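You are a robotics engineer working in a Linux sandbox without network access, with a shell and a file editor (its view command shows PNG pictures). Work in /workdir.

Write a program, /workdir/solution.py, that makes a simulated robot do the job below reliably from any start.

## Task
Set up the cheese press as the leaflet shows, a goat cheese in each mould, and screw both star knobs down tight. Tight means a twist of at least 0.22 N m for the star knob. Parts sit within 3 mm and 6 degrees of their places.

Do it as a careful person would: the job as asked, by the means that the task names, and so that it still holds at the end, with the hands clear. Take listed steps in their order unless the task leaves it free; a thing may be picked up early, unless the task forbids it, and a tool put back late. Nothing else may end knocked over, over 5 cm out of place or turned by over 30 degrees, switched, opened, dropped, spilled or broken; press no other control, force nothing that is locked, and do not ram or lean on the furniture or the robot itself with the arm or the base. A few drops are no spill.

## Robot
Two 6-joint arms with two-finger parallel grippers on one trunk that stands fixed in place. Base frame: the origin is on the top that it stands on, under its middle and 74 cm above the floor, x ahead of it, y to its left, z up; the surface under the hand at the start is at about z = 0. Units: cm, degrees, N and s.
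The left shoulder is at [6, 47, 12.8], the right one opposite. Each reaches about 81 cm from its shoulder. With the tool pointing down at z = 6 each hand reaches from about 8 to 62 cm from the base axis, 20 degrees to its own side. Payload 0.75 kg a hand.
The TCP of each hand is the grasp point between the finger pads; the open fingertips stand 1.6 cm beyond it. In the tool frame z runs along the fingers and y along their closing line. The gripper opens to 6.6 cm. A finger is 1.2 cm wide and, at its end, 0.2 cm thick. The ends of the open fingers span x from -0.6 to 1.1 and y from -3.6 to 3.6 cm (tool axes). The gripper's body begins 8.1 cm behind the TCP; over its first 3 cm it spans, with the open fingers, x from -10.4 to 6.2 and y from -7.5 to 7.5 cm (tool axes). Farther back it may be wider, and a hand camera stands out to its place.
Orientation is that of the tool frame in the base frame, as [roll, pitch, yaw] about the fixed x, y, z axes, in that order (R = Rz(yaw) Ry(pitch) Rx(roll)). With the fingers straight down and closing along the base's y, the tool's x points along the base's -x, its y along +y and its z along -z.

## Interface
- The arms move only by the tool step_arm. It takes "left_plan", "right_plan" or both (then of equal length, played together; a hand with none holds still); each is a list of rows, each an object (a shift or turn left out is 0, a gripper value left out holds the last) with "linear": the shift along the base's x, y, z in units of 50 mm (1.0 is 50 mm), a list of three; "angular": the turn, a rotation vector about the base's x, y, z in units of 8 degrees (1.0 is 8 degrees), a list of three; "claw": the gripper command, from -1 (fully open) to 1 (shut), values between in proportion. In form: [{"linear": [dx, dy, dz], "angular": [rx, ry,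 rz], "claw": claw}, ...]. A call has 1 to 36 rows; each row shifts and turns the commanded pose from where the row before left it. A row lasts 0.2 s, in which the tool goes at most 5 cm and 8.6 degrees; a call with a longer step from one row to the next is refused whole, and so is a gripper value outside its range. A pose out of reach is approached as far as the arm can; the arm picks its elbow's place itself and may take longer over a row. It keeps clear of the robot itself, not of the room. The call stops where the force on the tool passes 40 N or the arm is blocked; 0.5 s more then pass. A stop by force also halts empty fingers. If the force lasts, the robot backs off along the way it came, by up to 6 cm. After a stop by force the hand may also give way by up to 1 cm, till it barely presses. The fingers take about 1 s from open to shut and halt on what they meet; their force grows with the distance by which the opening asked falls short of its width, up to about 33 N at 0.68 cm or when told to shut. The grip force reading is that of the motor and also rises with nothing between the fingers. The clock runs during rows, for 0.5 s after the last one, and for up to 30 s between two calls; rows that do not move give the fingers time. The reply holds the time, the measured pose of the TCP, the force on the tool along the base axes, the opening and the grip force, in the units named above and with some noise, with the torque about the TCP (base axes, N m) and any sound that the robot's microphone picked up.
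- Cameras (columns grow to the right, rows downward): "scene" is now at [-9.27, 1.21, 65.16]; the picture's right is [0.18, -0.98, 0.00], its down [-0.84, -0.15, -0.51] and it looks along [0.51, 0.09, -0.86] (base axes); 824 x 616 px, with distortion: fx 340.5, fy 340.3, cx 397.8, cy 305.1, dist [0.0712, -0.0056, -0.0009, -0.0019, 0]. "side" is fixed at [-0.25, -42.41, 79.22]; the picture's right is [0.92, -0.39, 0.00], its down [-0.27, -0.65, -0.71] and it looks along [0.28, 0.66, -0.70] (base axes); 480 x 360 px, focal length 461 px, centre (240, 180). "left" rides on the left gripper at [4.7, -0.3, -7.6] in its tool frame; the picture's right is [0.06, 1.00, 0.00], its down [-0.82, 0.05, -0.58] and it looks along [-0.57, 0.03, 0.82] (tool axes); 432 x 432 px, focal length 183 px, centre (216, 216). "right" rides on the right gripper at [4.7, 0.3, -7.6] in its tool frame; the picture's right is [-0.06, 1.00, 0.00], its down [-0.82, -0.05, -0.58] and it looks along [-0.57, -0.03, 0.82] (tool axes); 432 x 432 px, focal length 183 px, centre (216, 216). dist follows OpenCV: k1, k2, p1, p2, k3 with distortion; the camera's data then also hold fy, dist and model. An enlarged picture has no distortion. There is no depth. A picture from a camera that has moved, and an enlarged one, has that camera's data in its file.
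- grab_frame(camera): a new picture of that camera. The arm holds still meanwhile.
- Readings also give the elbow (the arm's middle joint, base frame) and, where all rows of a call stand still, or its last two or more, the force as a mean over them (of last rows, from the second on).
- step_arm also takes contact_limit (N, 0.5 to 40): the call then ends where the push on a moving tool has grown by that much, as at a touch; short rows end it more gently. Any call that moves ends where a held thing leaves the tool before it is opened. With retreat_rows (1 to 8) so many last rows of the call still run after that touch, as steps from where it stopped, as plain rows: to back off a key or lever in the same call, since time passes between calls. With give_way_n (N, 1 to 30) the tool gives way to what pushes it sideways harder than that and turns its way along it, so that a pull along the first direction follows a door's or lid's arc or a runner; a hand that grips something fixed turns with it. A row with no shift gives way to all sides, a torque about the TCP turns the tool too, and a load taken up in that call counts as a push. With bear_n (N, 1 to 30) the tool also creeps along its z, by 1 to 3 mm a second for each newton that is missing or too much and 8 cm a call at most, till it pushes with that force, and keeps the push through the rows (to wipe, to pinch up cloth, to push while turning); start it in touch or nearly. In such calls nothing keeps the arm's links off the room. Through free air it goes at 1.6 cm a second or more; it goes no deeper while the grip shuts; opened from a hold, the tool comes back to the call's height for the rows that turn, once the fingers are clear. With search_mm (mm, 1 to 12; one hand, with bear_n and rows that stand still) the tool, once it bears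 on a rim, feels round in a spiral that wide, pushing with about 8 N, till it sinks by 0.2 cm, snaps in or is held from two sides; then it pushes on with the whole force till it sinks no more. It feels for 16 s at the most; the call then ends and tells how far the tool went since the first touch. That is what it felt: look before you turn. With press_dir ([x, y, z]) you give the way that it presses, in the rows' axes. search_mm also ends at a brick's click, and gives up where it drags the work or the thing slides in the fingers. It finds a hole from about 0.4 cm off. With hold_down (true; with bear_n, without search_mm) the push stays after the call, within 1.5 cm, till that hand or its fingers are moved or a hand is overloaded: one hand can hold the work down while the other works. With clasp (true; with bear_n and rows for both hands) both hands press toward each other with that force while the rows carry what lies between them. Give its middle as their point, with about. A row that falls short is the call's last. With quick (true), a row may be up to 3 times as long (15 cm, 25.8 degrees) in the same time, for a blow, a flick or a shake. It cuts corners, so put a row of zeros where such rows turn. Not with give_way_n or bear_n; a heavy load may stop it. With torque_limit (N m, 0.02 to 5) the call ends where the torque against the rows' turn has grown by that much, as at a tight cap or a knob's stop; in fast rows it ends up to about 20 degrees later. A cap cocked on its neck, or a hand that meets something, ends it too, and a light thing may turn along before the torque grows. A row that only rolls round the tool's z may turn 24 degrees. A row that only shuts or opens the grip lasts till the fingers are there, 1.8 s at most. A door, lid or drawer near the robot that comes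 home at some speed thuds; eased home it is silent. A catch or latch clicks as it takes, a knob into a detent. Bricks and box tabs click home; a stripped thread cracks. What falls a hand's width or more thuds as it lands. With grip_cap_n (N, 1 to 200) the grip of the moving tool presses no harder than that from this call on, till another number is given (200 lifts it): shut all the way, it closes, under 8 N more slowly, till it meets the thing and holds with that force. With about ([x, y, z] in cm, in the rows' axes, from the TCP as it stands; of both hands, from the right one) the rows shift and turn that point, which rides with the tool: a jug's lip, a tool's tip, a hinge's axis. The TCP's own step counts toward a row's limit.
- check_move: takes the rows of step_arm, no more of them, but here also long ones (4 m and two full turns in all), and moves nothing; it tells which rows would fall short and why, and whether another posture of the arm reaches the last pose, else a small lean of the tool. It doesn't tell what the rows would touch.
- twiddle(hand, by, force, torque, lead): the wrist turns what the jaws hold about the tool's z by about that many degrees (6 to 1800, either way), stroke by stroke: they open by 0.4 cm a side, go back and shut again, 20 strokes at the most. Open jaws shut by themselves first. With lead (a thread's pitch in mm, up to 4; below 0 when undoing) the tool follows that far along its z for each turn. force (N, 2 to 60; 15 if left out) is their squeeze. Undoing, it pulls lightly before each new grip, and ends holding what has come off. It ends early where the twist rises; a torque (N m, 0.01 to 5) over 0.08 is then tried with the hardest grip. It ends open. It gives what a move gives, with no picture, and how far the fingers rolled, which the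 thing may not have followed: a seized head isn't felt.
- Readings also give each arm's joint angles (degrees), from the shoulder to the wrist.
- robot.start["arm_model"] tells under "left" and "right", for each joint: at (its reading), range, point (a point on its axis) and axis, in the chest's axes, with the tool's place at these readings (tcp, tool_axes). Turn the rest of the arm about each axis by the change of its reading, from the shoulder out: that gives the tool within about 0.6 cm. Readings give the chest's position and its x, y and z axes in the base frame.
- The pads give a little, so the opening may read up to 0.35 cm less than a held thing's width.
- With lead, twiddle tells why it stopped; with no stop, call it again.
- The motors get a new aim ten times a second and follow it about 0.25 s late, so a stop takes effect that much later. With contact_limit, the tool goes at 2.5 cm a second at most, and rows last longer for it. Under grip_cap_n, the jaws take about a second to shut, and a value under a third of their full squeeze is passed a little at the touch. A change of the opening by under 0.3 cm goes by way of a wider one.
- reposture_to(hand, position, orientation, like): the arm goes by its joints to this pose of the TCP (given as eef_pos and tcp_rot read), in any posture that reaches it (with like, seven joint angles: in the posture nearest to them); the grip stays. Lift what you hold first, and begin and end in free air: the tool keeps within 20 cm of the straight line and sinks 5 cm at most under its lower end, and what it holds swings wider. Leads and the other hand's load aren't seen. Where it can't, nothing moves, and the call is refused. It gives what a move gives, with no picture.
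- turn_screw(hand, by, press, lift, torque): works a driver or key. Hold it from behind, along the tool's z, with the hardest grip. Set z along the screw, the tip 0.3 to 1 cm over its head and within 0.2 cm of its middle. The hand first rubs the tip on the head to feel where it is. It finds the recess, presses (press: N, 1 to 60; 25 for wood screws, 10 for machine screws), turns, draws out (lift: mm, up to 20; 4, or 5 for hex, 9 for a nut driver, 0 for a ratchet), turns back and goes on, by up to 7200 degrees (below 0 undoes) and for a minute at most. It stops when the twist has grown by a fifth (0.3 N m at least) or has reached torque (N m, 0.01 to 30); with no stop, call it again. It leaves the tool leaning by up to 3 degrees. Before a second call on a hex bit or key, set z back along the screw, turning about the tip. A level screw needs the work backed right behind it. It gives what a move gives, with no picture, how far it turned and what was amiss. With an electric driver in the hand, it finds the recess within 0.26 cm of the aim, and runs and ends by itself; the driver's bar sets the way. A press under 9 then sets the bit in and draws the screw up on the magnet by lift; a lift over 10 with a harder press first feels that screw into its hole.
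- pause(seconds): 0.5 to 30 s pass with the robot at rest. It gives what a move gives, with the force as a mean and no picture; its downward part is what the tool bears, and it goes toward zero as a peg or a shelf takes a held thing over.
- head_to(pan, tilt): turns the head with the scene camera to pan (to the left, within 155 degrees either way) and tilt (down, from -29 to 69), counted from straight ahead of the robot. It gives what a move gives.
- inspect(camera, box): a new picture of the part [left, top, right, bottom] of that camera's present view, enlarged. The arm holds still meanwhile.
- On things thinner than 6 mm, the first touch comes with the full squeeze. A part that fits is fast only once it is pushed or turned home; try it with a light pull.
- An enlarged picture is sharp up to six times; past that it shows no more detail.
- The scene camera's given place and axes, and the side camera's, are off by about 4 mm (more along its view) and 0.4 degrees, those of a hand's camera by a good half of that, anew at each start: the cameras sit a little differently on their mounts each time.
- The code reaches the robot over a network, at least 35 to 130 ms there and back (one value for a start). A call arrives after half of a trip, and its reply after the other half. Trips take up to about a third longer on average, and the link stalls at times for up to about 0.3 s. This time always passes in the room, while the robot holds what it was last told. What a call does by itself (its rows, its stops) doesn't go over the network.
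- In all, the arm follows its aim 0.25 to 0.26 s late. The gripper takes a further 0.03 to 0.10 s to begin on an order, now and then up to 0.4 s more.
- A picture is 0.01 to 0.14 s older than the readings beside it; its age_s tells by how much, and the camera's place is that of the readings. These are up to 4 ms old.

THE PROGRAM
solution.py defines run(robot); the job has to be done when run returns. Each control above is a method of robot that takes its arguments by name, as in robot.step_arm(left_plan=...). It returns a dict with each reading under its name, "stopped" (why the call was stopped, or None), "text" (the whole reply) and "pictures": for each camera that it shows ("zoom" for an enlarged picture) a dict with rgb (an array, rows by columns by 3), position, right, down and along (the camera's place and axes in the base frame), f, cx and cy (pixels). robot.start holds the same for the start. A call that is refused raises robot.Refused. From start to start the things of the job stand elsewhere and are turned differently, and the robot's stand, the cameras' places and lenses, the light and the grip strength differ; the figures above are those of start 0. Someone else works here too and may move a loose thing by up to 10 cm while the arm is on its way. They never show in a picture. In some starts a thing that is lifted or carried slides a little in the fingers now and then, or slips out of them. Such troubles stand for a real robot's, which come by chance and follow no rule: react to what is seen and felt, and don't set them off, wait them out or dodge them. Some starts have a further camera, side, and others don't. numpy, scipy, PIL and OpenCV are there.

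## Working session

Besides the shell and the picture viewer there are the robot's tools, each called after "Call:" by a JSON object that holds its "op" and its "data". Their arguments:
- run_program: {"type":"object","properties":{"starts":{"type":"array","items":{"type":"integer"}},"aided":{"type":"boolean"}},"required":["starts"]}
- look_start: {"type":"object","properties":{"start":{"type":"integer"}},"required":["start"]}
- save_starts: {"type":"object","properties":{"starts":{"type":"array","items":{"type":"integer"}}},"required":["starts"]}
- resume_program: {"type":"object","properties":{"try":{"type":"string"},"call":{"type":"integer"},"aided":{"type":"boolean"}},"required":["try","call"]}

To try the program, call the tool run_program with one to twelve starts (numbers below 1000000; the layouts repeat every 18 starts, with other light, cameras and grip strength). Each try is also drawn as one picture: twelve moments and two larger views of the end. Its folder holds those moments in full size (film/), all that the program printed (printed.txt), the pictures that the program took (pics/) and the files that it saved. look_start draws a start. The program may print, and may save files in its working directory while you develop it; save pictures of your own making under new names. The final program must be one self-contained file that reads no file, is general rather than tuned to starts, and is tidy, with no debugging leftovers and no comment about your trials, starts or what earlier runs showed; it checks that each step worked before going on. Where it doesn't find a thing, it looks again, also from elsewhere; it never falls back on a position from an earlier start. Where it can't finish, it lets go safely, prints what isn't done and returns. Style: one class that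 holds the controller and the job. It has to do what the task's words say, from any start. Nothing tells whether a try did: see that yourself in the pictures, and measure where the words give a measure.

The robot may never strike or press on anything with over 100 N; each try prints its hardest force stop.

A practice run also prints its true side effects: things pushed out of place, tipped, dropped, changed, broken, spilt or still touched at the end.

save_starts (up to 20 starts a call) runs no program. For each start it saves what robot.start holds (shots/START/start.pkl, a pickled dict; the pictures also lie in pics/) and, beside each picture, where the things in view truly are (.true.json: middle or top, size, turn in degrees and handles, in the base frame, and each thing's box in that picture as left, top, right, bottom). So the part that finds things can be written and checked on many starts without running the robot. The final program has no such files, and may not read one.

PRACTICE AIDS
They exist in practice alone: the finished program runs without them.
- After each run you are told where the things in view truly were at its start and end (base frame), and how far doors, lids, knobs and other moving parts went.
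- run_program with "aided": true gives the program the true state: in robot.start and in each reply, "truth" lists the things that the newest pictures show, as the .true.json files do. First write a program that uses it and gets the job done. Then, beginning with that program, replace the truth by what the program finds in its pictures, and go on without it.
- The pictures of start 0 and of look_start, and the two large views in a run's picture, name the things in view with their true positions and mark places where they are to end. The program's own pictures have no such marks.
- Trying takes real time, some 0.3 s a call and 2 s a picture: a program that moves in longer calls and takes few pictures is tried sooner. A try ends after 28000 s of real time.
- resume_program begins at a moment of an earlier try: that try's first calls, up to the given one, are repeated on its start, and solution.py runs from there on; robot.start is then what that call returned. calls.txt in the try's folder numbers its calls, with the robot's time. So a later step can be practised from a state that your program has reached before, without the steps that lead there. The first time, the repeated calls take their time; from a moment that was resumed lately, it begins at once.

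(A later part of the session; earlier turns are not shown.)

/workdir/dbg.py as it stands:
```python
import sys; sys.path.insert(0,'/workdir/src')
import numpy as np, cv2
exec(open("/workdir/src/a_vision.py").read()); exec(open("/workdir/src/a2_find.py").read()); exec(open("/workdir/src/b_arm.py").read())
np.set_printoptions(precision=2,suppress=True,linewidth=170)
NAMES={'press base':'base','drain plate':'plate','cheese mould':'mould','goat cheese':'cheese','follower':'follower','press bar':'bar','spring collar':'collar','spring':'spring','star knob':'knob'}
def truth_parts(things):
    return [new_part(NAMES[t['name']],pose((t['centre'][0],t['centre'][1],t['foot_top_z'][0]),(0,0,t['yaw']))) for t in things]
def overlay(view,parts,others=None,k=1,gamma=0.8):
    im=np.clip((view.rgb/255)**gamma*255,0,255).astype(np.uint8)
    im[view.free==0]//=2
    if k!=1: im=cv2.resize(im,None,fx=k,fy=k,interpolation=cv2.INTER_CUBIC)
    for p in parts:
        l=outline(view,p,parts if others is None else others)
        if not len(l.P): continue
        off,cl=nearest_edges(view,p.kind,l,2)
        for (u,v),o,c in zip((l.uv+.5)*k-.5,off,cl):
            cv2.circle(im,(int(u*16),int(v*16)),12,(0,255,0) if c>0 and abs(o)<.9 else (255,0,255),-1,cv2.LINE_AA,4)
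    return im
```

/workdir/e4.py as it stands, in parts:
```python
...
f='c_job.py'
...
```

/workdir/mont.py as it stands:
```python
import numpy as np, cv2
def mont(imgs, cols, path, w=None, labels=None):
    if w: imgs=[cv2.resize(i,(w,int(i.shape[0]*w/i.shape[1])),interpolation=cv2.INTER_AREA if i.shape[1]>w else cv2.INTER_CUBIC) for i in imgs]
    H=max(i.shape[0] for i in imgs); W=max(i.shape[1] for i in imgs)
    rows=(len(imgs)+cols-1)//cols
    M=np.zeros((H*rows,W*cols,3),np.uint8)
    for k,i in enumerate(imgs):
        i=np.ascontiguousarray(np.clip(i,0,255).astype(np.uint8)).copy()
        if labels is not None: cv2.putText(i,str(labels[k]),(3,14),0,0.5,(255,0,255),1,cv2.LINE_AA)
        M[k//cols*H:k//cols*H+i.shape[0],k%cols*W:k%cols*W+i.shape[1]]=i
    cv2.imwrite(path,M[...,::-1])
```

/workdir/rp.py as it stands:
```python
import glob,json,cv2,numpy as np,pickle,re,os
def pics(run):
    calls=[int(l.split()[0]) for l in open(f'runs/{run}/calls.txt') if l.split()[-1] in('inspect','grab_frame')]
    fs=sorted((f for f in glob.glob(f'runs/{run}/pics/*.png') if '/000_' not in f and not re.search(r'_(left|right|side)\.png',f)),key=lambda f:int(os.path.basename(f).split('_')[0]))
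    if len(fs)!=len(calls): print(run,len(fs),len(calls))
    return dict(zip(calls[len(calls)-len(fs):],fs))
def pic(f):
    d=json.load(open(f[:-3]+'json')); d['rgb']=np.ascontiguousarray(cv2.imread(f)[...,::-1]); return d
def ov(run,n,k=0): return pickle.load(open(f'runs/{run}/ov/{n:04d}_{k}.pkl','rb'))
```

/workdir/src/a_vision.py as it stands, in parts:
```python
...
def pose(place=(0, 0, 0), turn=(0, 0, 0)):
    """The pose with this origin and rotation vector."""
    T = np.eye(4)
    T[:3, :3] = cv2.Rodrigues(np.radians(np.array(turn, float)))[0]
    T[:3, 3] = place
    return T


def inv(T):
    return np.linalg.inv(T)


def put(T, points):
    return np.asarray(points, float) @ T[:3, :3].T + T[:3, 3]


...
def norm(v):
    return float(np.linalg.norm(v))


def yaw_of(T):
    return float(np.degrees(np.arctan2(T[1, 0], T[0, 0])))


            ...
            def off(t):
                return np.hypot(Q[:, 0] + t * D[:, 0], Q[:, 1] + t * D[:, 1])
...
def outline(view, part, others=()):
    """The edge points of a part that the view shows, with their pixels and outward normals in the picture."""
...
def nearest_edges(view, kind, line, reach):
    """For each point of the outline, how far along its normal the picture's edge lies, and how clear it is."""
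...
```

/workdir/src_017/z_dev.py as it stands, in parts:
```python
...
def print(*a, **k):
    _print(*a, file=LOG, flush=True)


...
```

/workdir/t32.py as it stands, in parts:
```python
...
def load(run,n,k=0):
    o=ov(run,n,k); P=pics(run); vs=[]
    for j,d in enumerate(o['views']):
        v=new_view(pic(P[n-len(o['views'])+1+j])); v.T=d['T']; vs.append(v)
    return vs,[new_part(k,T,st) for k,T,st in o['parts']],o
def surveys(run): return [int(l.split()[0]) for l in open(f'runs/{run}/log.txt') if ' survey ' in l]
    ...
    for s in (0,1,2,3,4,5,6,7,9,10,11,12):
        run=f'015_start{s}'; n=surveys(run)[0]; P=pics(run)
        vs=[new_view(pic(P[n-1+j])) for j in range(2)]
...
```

View /workdir/pics/a.png

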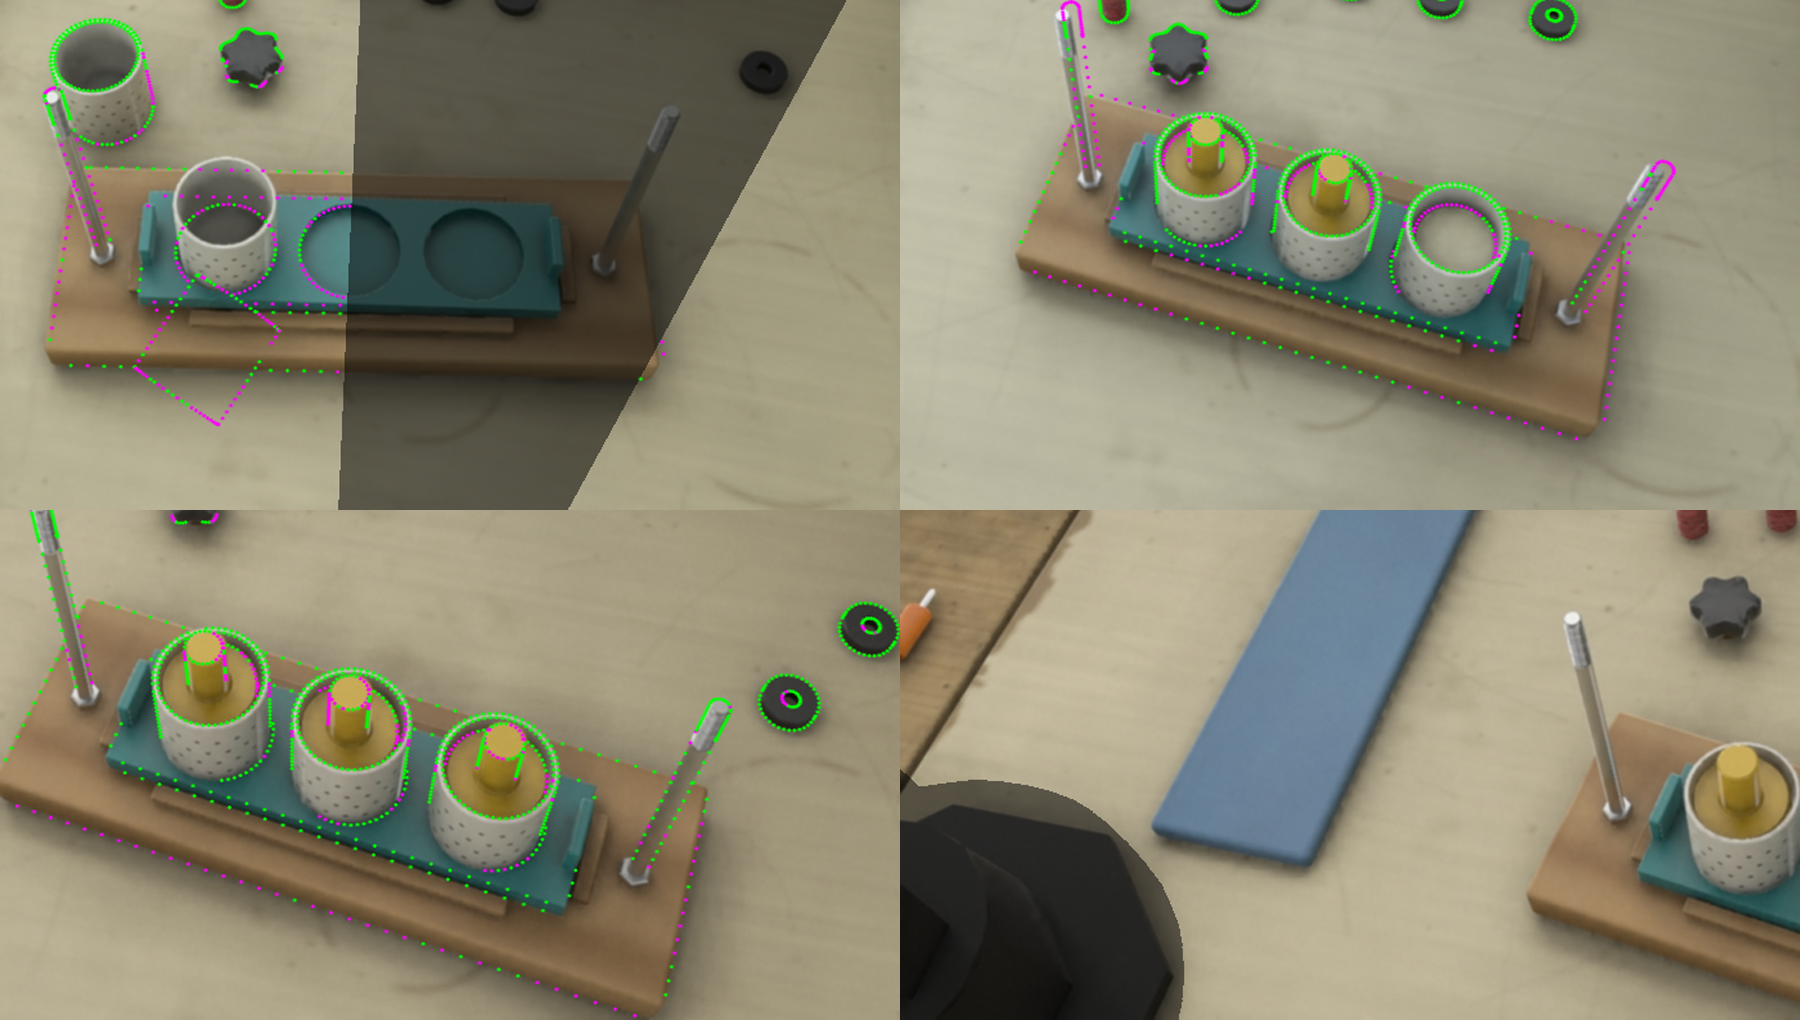

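```bash
cd /workdir && cat > t35.py <<'E'
from t32 import *
for s in (0,1,2,3,4,5,6,7,9,10,11,12):
    run=f'015_start{s}'; n=surveys(run)[0]
    vs,ps,o=load(run,n)
    base,=[p for p in ps if p.kind=='base']
    if np.sin(np.radians(yaw_of(base.T)))>0: base.T=base.T@pose(turn=(0,0,180))
    v=vs[1]; l=outline(v,base,ps); off,cl=nearest_edges(v,'base',l,3); L=put(inv(base.T),l.P); ok=cl>0.2
    px=norm(v.T[:3,3]-base.T[:3,3])/v.f
    g={'far':(L[:,1]>5.3)&(L[:,2]>2),'nearbot':(L[:,1]<-5.3)&(L[:,2]<1),'L':L[:,0]<-15.8,'R':L[:,0]>15.8}
    out=['%s %.2f(%.0f%%)'%(k,np.median(off[m&ok])*px,100*ok[m].mean()) for k,m in g.items()]
    for sx in (-1,1):
        for name,m in (('shaft',(L[:,2]>3)&(L[:,2]<16.2)),('thr',(L[:,2]>16.2)&(L[:,2]<18.4)),('top',L[:,2]>18.4)):
            m=m&(np.sign(L[:,0])==sx)
            if name=='top': out.append('top %.2f'%(np.median(off[m&ok])*px*.8)); continue
            a=np.median(off[m&ok&(l.n[:,0]>0)]); b=np.median(off[m&ok&(l.n[:,0]<0)])
            out.append('%s c%.2f r%.2f'%(name,(a-b)/2*px*.85,(a+b)/2*px*.85))
    print(s,' '.join(out))
E
python3 t35.py 2>/dev/null
```

```text
0 far -0.05(100%) nearbot -0.04(97%) L 0.00(100%) R 0.00(100%) shaft c0.05 r-0.01 thr c-0.02 r-0.02 top -0.01 shaft c0.05 r0.00 thr c-0.03 r-0.04 top 0.08
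1 far -0.02(100%) nearbot 0.01(97%) L -0.01(100%) R -0.04(100%) shaft c0.00 r-0.05 thr c-0.01 r0.01 top -0.02 shaft c0.06 r-0.01 thr c0.05 r0.03 top 0.02
2 far -0.01(100%) nearbot -0.10(100%) L nan(nan%) R 0.08(100%) shaft c0.06 r-0.01 thr cnan rnan top nan shaft c0.01 r0.00 thr c0.02 r0.03 top 0.01
3 far -0.02(100%) nearbot -0.00(100%) L -0.01(100%) R -0.02(100%) shaft c0.02 r-0.00 thr c-0.02 r-0.01 top 0.03 shaft c0.02 r0.01 thr c0.03 r0.03 top 0.02
4 far -0.02(100%) nearbot -0.08(100%) L 0.01(100%) R -0.01(100%) shaft c0.07 r-0.00 thr c-0.01 r0.00 top -0.01 shaft c0.06 r-0.01 thr c0.03 r0.02 top 0.01
5 far -0.05(100%) nearbot -0.03(100%) L 0.01(100%) R 0.02(92%) shaft c0.05 r-0.01 thr c-0.00 r0.01 top -0.02 shaft c0.06 r-0.01 thr c0.02 r0.03 top 0.06
6 far -0.01(100%) nearbot -0.10(100%) L 0.01(100%) R -0.03(100%) shaft c0.05 r-0.01 thr c-0.02 r-0.02 top -0.01 shaft c0.03 r0.00 thr c0.03 r0.03 top 0.00
7 far -0.01(100%) nearbot -0.06(100%) L -0.01(100%) R -0.03(100%) shaft c0.04 r-0.02 thr c-0.00 r-0.00 top 0.04 shaft c0.01 r0.00 thr c0.02 r0.03 top 0.00
9 far 0.01(100%) nearbot 0.01(100%) L -0.02(100%) R 0.00(100%) shaft c-0.02 r-0.07 thr c0.00 r0.04 top 0.00 shaft c0.05 r0.00 thr c-0.00 r-0.00 top -0.00
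10 far -0.03(100%) nearbot -0.00(100%) L -0.01(100%) R -0.00(100%) shaft c-0.02 r-0.06 thr c0.00 r0.04 top 0.00 shaft c0.05 r-0.00 thr c0.03 r0.03 top 0.01
11 far 0.00(100%) nearbot -0.01(100%) L -0.03(100%) R -0.00(100%) shaft c-0.02 r-0.06 thr c-0.02 r-0.01 top 0.01 shaft c0.04 r-0.00 thr c0.04 r0.03 top 0.05
12 far -0.02(100%) nearbot -0.01(100%) L -0.04(100%) R -0.00(100%) shaft c0.02 r-0.05 thr c-0.01 r0.00 top -0.01 shaft c0.07 r-0.01 thr c0.05 r0.03 top 0.00
```

```bash
cd /workdir; ls; wc -l src/*; cat build.py; cat src/a_vision.py
```

```text
build.py
dbg.py
e1.py
e2.py
e3.py
e4.py
kin.py
ld.py
meas.pkl
meas.py
mon.txt
mont.py
ov.py
p_fric.py
p_fric2.py
pics
pnp.pkl
pnp.py
pr.sh
rp.py
runs
shots
solution.py
src
src_017
start0
sub.py
t1.py
t10.py
t11.py
t12.pkl
t12.py
t13.py
t14.pkl
t14.py
t15.py
t16.py
t17.py
t18.py
t19.py
t2.py
t20.py
t21.py
t22.py
t23.py
t24.py
t25.py
t26.py
t27.py
t28.py
t29.py
t3.pkl
t3.py
t30.py
t31.py
t32.py
t33.py
t34.py
t35.py
t4.py
t5.py
t6.py
t7.py
t8.pkl
t8.py
t9.py
vis0.py
   228 src/a2_find.py
   419 src/a_vision.py
   216 src/b_arm.py
   630 src/c_job.py
   615 src/c_job_015.bak
   102 src/z_dev.py
  2210 total
import sys
src=''.join(open('/workdir/src/'+f).read() for f in ('a_vision.py','a2_find.py','b_arm.py','c_job.py'))
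if sys.argv[1:2]==['final']:
    src=''.join(l for l in src.splitlines(True) if '# DBG' not in l)
else:
    src+=open('/workdir/src/z_dev.py').read()+'\nSTOP_AT = %r\n'%(sys.argv[1] if sys.argv[1:] else None)
open('/workdir/solution.py','w').write(src); compile(src,'solution.py','exec')
"""Sets up the cheese press: plate, moulds, cheeses, followers, bar, collars, springs, collars and knobs.

The parts are found by fitting their outlines to the pictures. The same fits tell where each hand truly is
and how a part lies in the fingers. Lengths are in cm, angles in degrees; a pose is a 4 x 4 matrix.
"""
import itertools
from types import SimpleNamespace as Record

import cv2
import numpy as np
from scipy.linalg import block_diag
from scipy.spatial.transform import Rotation

# ---------------------------------------------------------------- poses


def pose(place=(0, 0, 0), turn=(0, 0, 0)):
    """The pose with this origin and rotation vector."""
    T = np.eye(4)
    T[:3, :3] = cv2.Rodrigues(np.radians(np.array(turn, float)))[0]
    T[:3, 3] = place
    return T


def inv(T):
    return np.linalg.inv(T)


def put(T, points):
    return np.asarray(points, float) @ T[:3, :3].T + T[:3, 3]


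def shifted(T, step):
    return pose(step) @ T


def moved(T, step, about=None):
    """T after a shift step[:3] and a turn step[3:] about its own origin or a given point."""
    about = T[:3, 3] if about is None else about
    return pose(about + step[:3], step[3:]) @ pose(-about) @ T


def gap(A, B):
    """The shift and turn that take A to B."""
    return np.r_[B[:3, 3] - A[:3, 3], Rotation.from_matrix(B[:3, :3] @ A[:3, :3].T).as_rotvec(degrees=True)]


def norm(v):
    return float(np.linalg.norm(v))


def yaw_of(T):
    return float(np.degrees(np.arctan2(T[1, 0], T[0, 0])))


def tilt_of(T):
    return float(np.degrees(np.arccos(np.clip(T[2, 2], -1, 1))))


def wrap(angle, period=360):
    return (angle + period / 2) % period - period / 2


# ---------------------------------------------------------------- the shapes of the parts


def prism(rim, z0, z1, bevel, **more):
    """An upright solid with this outline. Its edges are drawn a little inside where they are rounded."""
    along = np.roll(rim, -1, 0) - np.roll(rim, 1, 0)
    along /= np.linalg.norm(along, axis=1, keepdims=True)
    fields = dict(bore=0, sign=1, lines=True, feet=True, creases=True, solid=True, weight=1.0)
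    return Record(rim=rim, out=along[:, ::-1] * [1, -1], z0=z0, z1=z1, inset=0.29 * bevel, **{**fields, **more})


def disc(r, z0, z1, x=0.0, bevel=0.0, lobe=0.0, **more):
    a = np.linspace(0, 2 * np.pi, 72 if lobe else int(np.clip(24 * r, 24, 56)), endpoint=False)
    radius = r + lobe * np.cos(6 * a)
    rim = np.c_[x + radius * np.cos(a), radius * np.sin(a)]
    return prism(rim, z0, z1, bevel, **{'x': x, 'r': r, 'half': None, 'lines': not lobe, **more})


def block(hx, hy, z0, z1, x=0.0, bevel=0.0, **more):
    u = np.linspace(-1, 1, max(5, int(2.2 * hx)) + 2)[1:-1] * hx
    v = np.linspace(-1, 1, max(5, int(3.0 * hy)) + 2)[1:-1] * hy
    sides = [np.c_[u, 0 * u - hy], np.c_[0 * v + hx, v], np.c_[-u, 0 * u + hy], np.c_[0 * v - hx, -v]]
    solid = prism(np.vstack(sides) + [x, 0], z0, z1, bevel, x=x, r=None, half=(hx, hy), lines=False, **more)
    solid.out = np.vstack([np.tile(n, (len(s), 1)) for s, n in zip(sides, [(0, -1), (1, 0), (0, 1), (-1, 0)])])
    return solid


def ring(r, z, x=0.0, **more):
    """The rim of a hole or a face: an edge without a solid."""
    return disc(r, z, z, x, solid=False, lines=False, feet=False, **{'sign': 0, **more})


def flat(corners, z):
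    """A chain of edges at the height z, drawn with its solid on the left."""
    sides = [np.linspace(a, b, int(3 * norm(np.subtract(b, a))) + 9)[1:-1] for a, b in zip(corners, corners[1:])]
    chain = prism(np.vstack(sides), z, z, 0, x=0, r=None, solid=False, lines=False, feet=False)
    chain.out = np.vstack([np.tile((s[1] - s[0])[::-1] * [1, -1] / norm(s[1] - s[0]), (len(s), 1)) for s in sides])
    return chain


BASE_TOP, ROD_X, ROD_TOP, POCKET_X, OPEN = 2.35, 13.5, 18.6, 6.6, 6.6
STAIRS = [*range(13), 14, 16, 19, 23, 28]
SHAPES = {
    'base': [block(16, 5.5, 0, BASE_TOP, bevel=0.28, creases=False)]
    + [disc(0.385, 3.0, 16.2, s * ROD_X, sign=0, feet=False, creases=False, weight=0.3) for s in (-1, 1)]
    + [disc(0.385, 16.2, ROD_TOP - 0.1, s * ROD_X, sign=0, feet=False, creases=False) for s in (-1, 1)],
    'plate': [block(11, 3.1, 0, 1.08)] + [ring(2.66, 1.08, k * POCKET_X) for k in (-1, 0, 1)]
    + [block(0.25, 1.4, 1.0, 3.0, s * 10.75, bevel=0.1, feet=False, weight=0.0) for s in (-1, 1)],
    'mould': [disc(2.6, 0, 5.6, bore=2.4, sign=0, bevel=0.05, creases=False), ring(2.37, 5.6, sign=1)],
    'cheese': [disc(2.15, 0, 3.8, bevel=0.2, sign=0)],
    'follower': [disc(2.25, 0, 0.75, bevel=0.15, creases=False), disc(0.85, 0.75, 4, bevel=0.1, feet=False, sign=0, weight=0.4)],
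    'bar': [block(15.5, 1.7, 0, 1.56)] + [ring(0.46, 1.56, s * ROD_X, weight=1.6) for s in (-1, 1)],
    'collar': [disc(1.39, 0, 0.75, bevel=0.05, creases=False), ring(0.45, 0.75)],
    'spring': [disc(0.88, 0, 3.5, bevel=0.15, creases=False), ring(0.58, 3.4)],
    'knob': [disc(1.75, 1.35, 2.22, lobe=0.19, bevel=0.1, creases=False), disc(0.8, 0, 1.3, weight=0.0)],
    'board': [block(12.5, 4.28, 0, 1.12, bevel=0.3, creases=False)],
    'turret': [disc(11, 0, 2.5, weight=0.0), disc(6.5, 2.5, 16, weight=0.0)],
    'trunk': [disc(5, 0, 4, weight=0.0), disc(2.5, 4, 60, weight=0.0)],
    'leaflet': [block(10, 22, 0, z1, 9.7 + 0.5 * z0, weight=0.0) for z0, z1 in zip(STAIRS, STAIRS[1:])],
    'sheet': [flat([(12, 21), (0, 21), (0, -21), (12, -21)], 0)],
    'fingers': [flat([(1.25, 0.35), (0.85, 1.55), (-0.2, 1.55), (-0.9, -3.1)], s * OPEN / 2) for s in (-1, 1)],
}
# The mix of log red, green and blue in which a part stands out, and the contrast that makes a clear edge.
TINTS = {
    'base': ((1, -0.6, -0.4), 0.10), 'bar': ((1, -0.6, -0.4), 0.10), 'plate': ((-1, 0.8, 0.2), 0.25),
    'mould': ((-0.3, -0.4, -0.3), 0.12), 'cheese': ((1, 0.3, -1), 0.2), 'follower': ((0.4, 0.6, -1), 0.3),
    'collar': ((-0.4, -0.4, -0.2), 0.2), 'knob': ((-0.4, -0.4, -0.2), 0.2), 'spring': ((1, -1, 0), 0.3),
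    'board': ((-1, 0, 1), 0.3), 'sheet': ((-0.3, 0.3, 0.7), 0.1), 'fingers': ((-0.4, -0.4, -0.2), 0.3),
}
LONG = ('plate', 'bar')
SYMMETRY = {'base': 180, 'plate': 180, 'bar': 180, 'board': 180, 'knob': 60}


def new_part(kind, T, state='loose'):
    """A part is loose where it stands on the table or the board, and stray where it lies in any other way."""
    return Record(kind=kind, T=T, state=state, score=0.0, shown=0.0, checked=False)


def height(kind):
    return max(s.z1 for s in SHAPES[kind])


def middle_of(part):
    return put(part.T, (0, 0, height(part.kind) / 2))


def rims(solid):
    return np.vstack([np.c_[solid.rim, np.full(len(solid.rim), z)] for z in (solid.z0, solid.z1)])


def edges_of(part, eye):
    """Points on the edges that face the eye: place, tangent, outward direction, sign and weight of each."""
    eye = put(inv(part.T), eye)
    rows = []

    def add(points, tangent, out, sign, weight, keep):
        n = len(points)
        rows.append(np.c_[points, np.broadcast_to(tangent, (n, 3)), np.broadcast_to(out, (n, 3)),
                          np.broadcast_to(sign, n), np.broadcast_to(weight, n)][keep])

    for s in SHAPES[part.kind]:
        if not s.weight:
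            continue
        n = len(s.rim)
        facing = ((eye[:2] - s.rim) * s.out).sum(1) > 0
        tangent = np.c_[-s.out[:, 1], s.out[:, 0], np.zeros(n)]
        for z, up in ((s.z1, 1), (s.z0, -1))[:1 + s.feet]:
            face = (eye[2] - z) * up > 0
            points = np.c_[s.rim - s.inset * s.out, np.full(n, z - up * s.inset)]
            if not s.solid:
                add(points, tangent, np.c_[s.out, np.zeros(n)], s.sign, s.weight, np.full(n, face or not s.r))
                continue
            out = np.c_[s.out, np.full(n, up)]
            add(points, tangent, out, s.sign, s.weight, facing != face)
            add(points, tangent, out, 0, 0.4 * s.weight, facing & face & s.creases)
        way = eye[:2] - (s.x, 0)
        if s.lines and norm(way) > 1.05 * s.r:
            z = np.linspace(s.z0, s.z1, int(np.clip(5 * (s.z1 - s.z0), 3, 14)) + 2)[1:-1]
            for side in (-1, 1):
                a = np.arctan2(way[1], way[0]) + side * np.arccos(s.r / norm(way))
                out = np.array([np.cos(a), np.sin(a), 0])
                add(np.outer(z, (0, 0, 1)) + s.r * out + (s.x, 0, 0), (0, 0, 1), out, s.sign, s.weight, z == z)
    E = np.vstack(rows)
    R = part.T[:3, :3]
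    return np.c_[put(part.T, E[:, :3]), E[:, 3:6] @ R.T, E[:, 6:9] @ R.T, E[:, 9:]]


def hides(part, points, eye, margin):
    """Which of the points the part, grown by the margin, hides from the eye."""
    back = inv(part.T)
    P = put(back, points)
    D = put(back, eye) - P
    D[np.abs(D) < 1e-6] = 1e-6
    hidden = np.zeros(len(P), bool)
    for s in SHAPES[part.kind]:
        if not s.solid:
            continue
        Q = P - (s.x, 0, 0)
        slack = margin - s.inset
        spans = [(2, s.z0 - min(slack, 0), s.z1 + min(slack, 0))]
        if s.half:
            spans += [(k, -s.half[k] - slack, s.half[k] + slack) for k in (0, 1)]
        t0, t1 = np.zeros(len(P)), np.ones(len(P))
        for k, low, high in spans:
            a, b = (low - Q[:, k]) / D[:, k], (high - Q[:, k]) / D[:, k]
            t0, t1 = np.maximum(t0, np.minimum(a, b)), np.minimum(t1, np.maximum(a, b))
        hit = t0 < t1
        if s.r:
            def off(t):
                return np.hypot(Q[:, 0] + t * D[:, 0], Q[:, 1] + t * D[:, 1])
            nearest = -(Q[:, :2] * D[:, :2]).sum(1) / (D[:, :2] ** 2).sum(1)
            hit &= (off(np.clip(nearest, t0, t1)) < s.r + slack) & (np.maximum(off(t0), off(t1)) > s.bore - slack)
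        hidden |= hit
    return hidden


# ---------------------------------------------------------------- pictures


def new_view(picture):
    """A picture with its camera; the pose's axes are the picture's right, its down and the line of sight."""
    u, _, vt = np.linalg.svd(np.array([picture['right'], picture['down'], picture['along']], float).T)
    T = pose(picture['position'])
    T[:3, :3] = u @ vt
    rgb = cv2.GaussianBlur(np.asarray(picture['rgb'], np.float32), (0, 0), 0.8)
    return Record(T=T, f=picture['f'], centre=np.array([picture['cx'], picture['cy']]) - 0.5, rgb=rgb,
                  log=np.log(rgb + 12), hues=None, free=np.ones(rgb.shape[:2], np.uint8))


def project(view, points):
    q = (np.asarray(points, float) - view.T[:3, 3]) @ view.T[:3, :3]
    return q[..., :2] / np.maximum(q[..., 2:], 0.1) * view.f + view.centre


def on_level(view, pixels, z):
    """Where the lines of sight of these pixels meet the height z."""
    pixels = np.asarray(pixels, float)
    rays = np.concatenate([(pixels - view.centre) / view.f, np.ones(pixels.shape[:-1] + (1,))], -1) @ view.T[:3, :3].T
    return view.T[:3, 3] + rays * ((z - view.T[2, 3]) / np.minimum(rays[..., 2:], -1e-3))


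def sample(image, pixels):
    """The image's values at a two-dimensional array of places."""
    pixels = np.clip(pixels, -9, 9999).astype(np.float32)
    return cv2.remap(image, pixels[..., 0], pixels[..., 1], cv2.INTER_LINEAR, borderMode=cv2.BORDER_REPLICATE)


def in_view(view, pixels, border=3):
    h, w = view.free.shape
    u, v = np.rint(np.clip(pixels, -9, 9999)).astype(int).T
    inside = (u >= border) & (u < w - border) & (v >= border) & (v < h - border)
    return (inside & (view.free[np.clip(v, 0, h - 1), np.clip(u, 0, w - 1)] > 0)).T


def outline(view, part, others=()):
    """The edge points of a part that the view shows, with their pixels and outward normals in the picture."""
    eye = view.T[:3, 3]
    E = edges_of(part, eye)
    E = E[in_view(view, project(view, E[:, :3])) & ((E[:, :3] - eye) @ view.T[:3, 2] > 1)]
    for other in others:
        if len(E):
            E = E[~hides(other, E[:, :3], eye, -0.04 if other is part else 0.12)]
    P = E[:, :3]
    uv = project(view, P)
    along = project(view, P + 0.01 * E[:, 3:6]) - uv
    n = along[:, ::-1] * [1, -1] / (np.linalg.norm(along, axis=1, keepdims=True) + 1e-9)
    n *= np.where(((project(view, P + 0.01 * E[:, 6:9]) - uv) * n).sum(1) < 0, -1, 1)[:, None]
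    return Record(P=P, uv=uv, n=n, sign=E[:, 9], weight=E[:, 10])


def contrast(view, kind, line, at, width):
    """How clear an edge there is at each of the places tried for each point of the outline: up to 1."""
    mix, clear = TINTS[kind]
    step = sample(view.log, at - width * line.n[:, None]) - sample(view.log, at + width * line.n[:, None])
    signed = np.clip(step @ np.float32(mix) / clear, -0.5, 1)
    step = np.abs(step)
    any_way = np.minimum(np.maximum(np.maximum(step[..., 0], step[..., 1]), step[..., 2]) / 0.16, 1) * 1.3 - 0.3
    return np.where(line.sign[:, None] > 0, signed, any_way) * in_view(view, at, 0)


def search(views, parts, others, reach, about, budget=500, leads=1):
    """The common motion of the parts, within reach in each of six ways, that lays them best on the views' edges.

    It goes from coarse to fine, follows so many leads, and gives the motion as a pose and the outlines' match there.
    """
    lines = [(view, p.kind, outline(view, p, others)) for view in views for p in parts]
    stride = 1 + sum(len(line.P) for *_, line in lines) // 300
    lines = [(view, kind, Record(**{k: v[::stride] for k, v in vars(line).items()}))
             for view, kind, line in lines if len(line.P) > 3]
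    length = max(sum(line.weight.sum() for *_, line in lines), 12)
    ways = np.flatnonzero(reach)

    def refine(motion, reach, leads):
        nudged = [moved(motion, 0.01 * np.eye(6)[k], about) for k in ways]
        flows = []
        for view, _, line in lines:
            line.uv = project(view, put(motion, line.P))
            flows.append(np.stack([project(view, put(T, line.P)) - line.uv for T in nudged], 1) * 100)
        pace = np.sqrt(np.median((np.vstack(flows) ** 2).sum(2), 0)) + 1e-6
        width = 1.3
        while np.prod(2 * np.ceil(reach * pace / width) + 1) > budget:
            width *= 1.15
        axes = [np.linspace(-r, r, 2 * int(np.ceil(r * p / width)) + 1) for r, p in zip(reach, pace)]
        steps = np.stack(np.meshgrid(*axes), -1).reshape(-1, len(ways))
        total = sum(line.weight @ contrast(view, kind, line, line.uv[:, None] + steps @ flow, max(1.5, 0.8 * width))
                    for (view, kind, line), flow in zip(lines, flows)) / length
        doubts, results = 0.02 * ((steps / reach) ** 2).sum(1), []
        for _ in range(leads if width > 1.6 else 1):
            k = (total - doubts).argmax()
            result = moved(motion, steps[k] @ np.eye(6)[ways], about), float(total[k])
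            if width > 1.6:
                result = refine(result[0], np.minimum(0.7 * reach, 1.4 * width / pace), 1)
            results.append((result[1] - doubts[k], result))
            doubts[(np.abs(steps - steps[k]) * pace < 1.6 * width).all(1)] = 9
        return max(results, key=lambda pair: pair[0])[1]
    return refine(np.eye(4), np.array(reach, float)[ways], leads) if lines else (np.eye(4), 0.0)


def nearest_edges(view, kind, line, reach):
    """For each point of the outline, how far along its normal the picture's edge lies, and how clear it is."""
    s = np.arange(-reach - 1.5, reach + 1.6, 0.5)
    at = line.uv[:, None] + s[:, None] * line.n[:, None]
    side = (line.n[:, ::-1] * [1, -1])[:, None]
    profile = (sample(view.rgb, at - side) + sample(view.rgb, at) + sample(view.rgb, at + side)) / 3
    slope = np.linalg.norm(profile[:, 3:-1] - profile[:, 1:-3], axis=2)
    log = np.log(profile + 12)
    step = log[:, :-6] - log[:, 6:]
    mix, clear = TINTS[kind]
    clarity = np.where(line.sign[:, None] > 0, step @ np.float32(mix) / clear, np.abs(step).max(2) / 0.12)
    a, b, c = slope[:, :-2], slope[:, 1:-1], slope[:, 2:]
    merit = (b >= a) & (b >= c) & (clarity > 0.3)
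    merit = merit * np.sqrt(b * np.clip(clarity, 0, 1.5)) * np.exp(-0.7 * (s[3:-3] / reach) ** 2)
    pick = np.arange(len(merit)), merit.argmax(1)
    a, b, c = a[pick], b[pick], c[pick]
    offset = s[3:-3][pick[1]] + np.clip(0.25 * (a - c) / np.minimum(a - 2 * b + c, -1e-3), -0.5, 0.5)
    return offset, np.clip(clarity[pick], 0, 1) * (merit[pick] > 0)


def spread(shift, turn):
    """The covariance of a pose with these standard deviations, each given for all three axes or for each one."""
    return np.diag(np.r_[np.broadcast_to(shift, 3), np.broadcast_to(turn, 3)].astype(float) ** 2)


FIXED = spread(0, 0)


def on_table(kind, shift):
    """The covariance of a part that stands on a level surface."""
    return spread((shift, shift, 0), (0, 0, (kind in SYMMETRY) * shift * (30 if kind == 'knob' else 5)))


def fit(views, parts, others=(), camera=FIXED, reaches=(4, 2.5, 2), off=()):
    """Moves parts, and the views' common camera, till the outlines lie on the pictures' edges.

    parts holds pairs of a part and its covariance; off tells how far the camera, and then each part, already is from
    where it was expected. Each part gets a score: the share of its outline that was found. The new covariance of
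    the camera and of each part is returned.
    """
    doubt = block_diag(camera, *(doubt for _, doubt in parts))
    free = np.diag(doubt) > 0
    prior = inv(doubt[np.ix_(free, free)])
    total = np.r_[off, np.zeros(len(free) - len(off))]
    for reach in reaches:
        A, residuals, sigmas, weights, owners, shown = [], [], [], [], [], []
        for view, (k, (part, _)) in itertools.product(views, enumerate(parts)):
            eye, R = view.T[:3, 3], view.T[:3, :3]
            line = outline(view, part, others)
            part.score = part.shown = 0.0
            if not len(line.P):
                continue
            offset, clarity = nearest_edges(view, part.kind, line, reach)
            q = (line.P - eye) @ R
            scale = view.f / q[:, 2]
            g = np.c_[line.n, -(line.n * q[:, :2]).sum(1) / q[:, 2]] * scale[:, None] @ R.T
            rows = np.zeros((len(g), len(free)))
            rows[:, :6] = -np.c_[g, np.radians(np.cross(line.P - eye, g))]
            rows[:, 6 * k + 6:6 * k + 12] = np.c_[g, np.radians(np.cross(line.P - part.T[:3, 3], g))]
            A.append(rows[:, free])
            residuals.append(offset)
            sigmas.append(np.hypot(0.35, 0.012 * scale))
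            weights.append(line.weight * clarity)
            shown.append(line.weight)
            owners.append(np.full(len(g), k))
        if not A:
            break
        A, (r, sigma, weight, owner, shown) = np.vstack(A), map(np.concatenate, (residuals, sigmas, weights, owners, shown))
        step = np.zeros(len(free))
        for softness in np.linspace(reach / 2, 0, 6) if free.any() else ():
            w = weight / (1 + ((r - A @ step[free]) / (1.3 * sigma + softness)) ** 2) ** 2 / (2 * sigma) ** 2
            doubt[np.ix_(free, free)] = left = inv((A.T * w) @ A + prior)
            step[free] = left @ (A.T @ (w * r) - prior @ total[free])
        total += step
        for view in views:
            view.T = moved(view.T, step[:6])
        found = np.minimum(2 * weight, shown) * (np.abs(r - A @ step[free]) < 0.3 + 1.5 * sigma)
        for k, (part, _) in enumerate(parts):
            part.T = moved(part.T, step[6 * k + 6:6 * k + 12])
            part.shown = float(shown[owner == k].sum())
            part.score = float(found[owner == k].sum() / max(part.shown, 12))
    return [doubt[k:k + 6, k:k + 6] for k in range(0, len(doubt), 6)]


def settle_on(views, part, others, reach, turn=0.0):
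    """Slides and turns a standing part to where the views show it; gives the match of its outline."""
    turn = 30 if part.kind == 'knob' else turn * (part.kind in SYMMETRY)
    motion, match = search(views, [part], others, (reach, reach, 0, 0, 0, turn), part.T[:3, 3], 1500 if turn else 500)
    part.T = motion @ part.T
    return match


def fit_freely(views, part, others, reach):
    """Moves and tilts a part that may lie in any way to where the views show it."""
    tilt, turn = (4, 3) if part.kind in LONG else (12, 0)
    for ways in ((reach, reach, reach, 0, 0, turn), (0.3, 0.3, 0, tilt, tilt, 0)):
        part.T = search(views, [part], others, ways, middle_of(part), 1500, 2)[0] @ part.T
    fit(views, [(part, spread(0.3, tilt / 3))], others, reaches=(5, 4, 3, 2))
```

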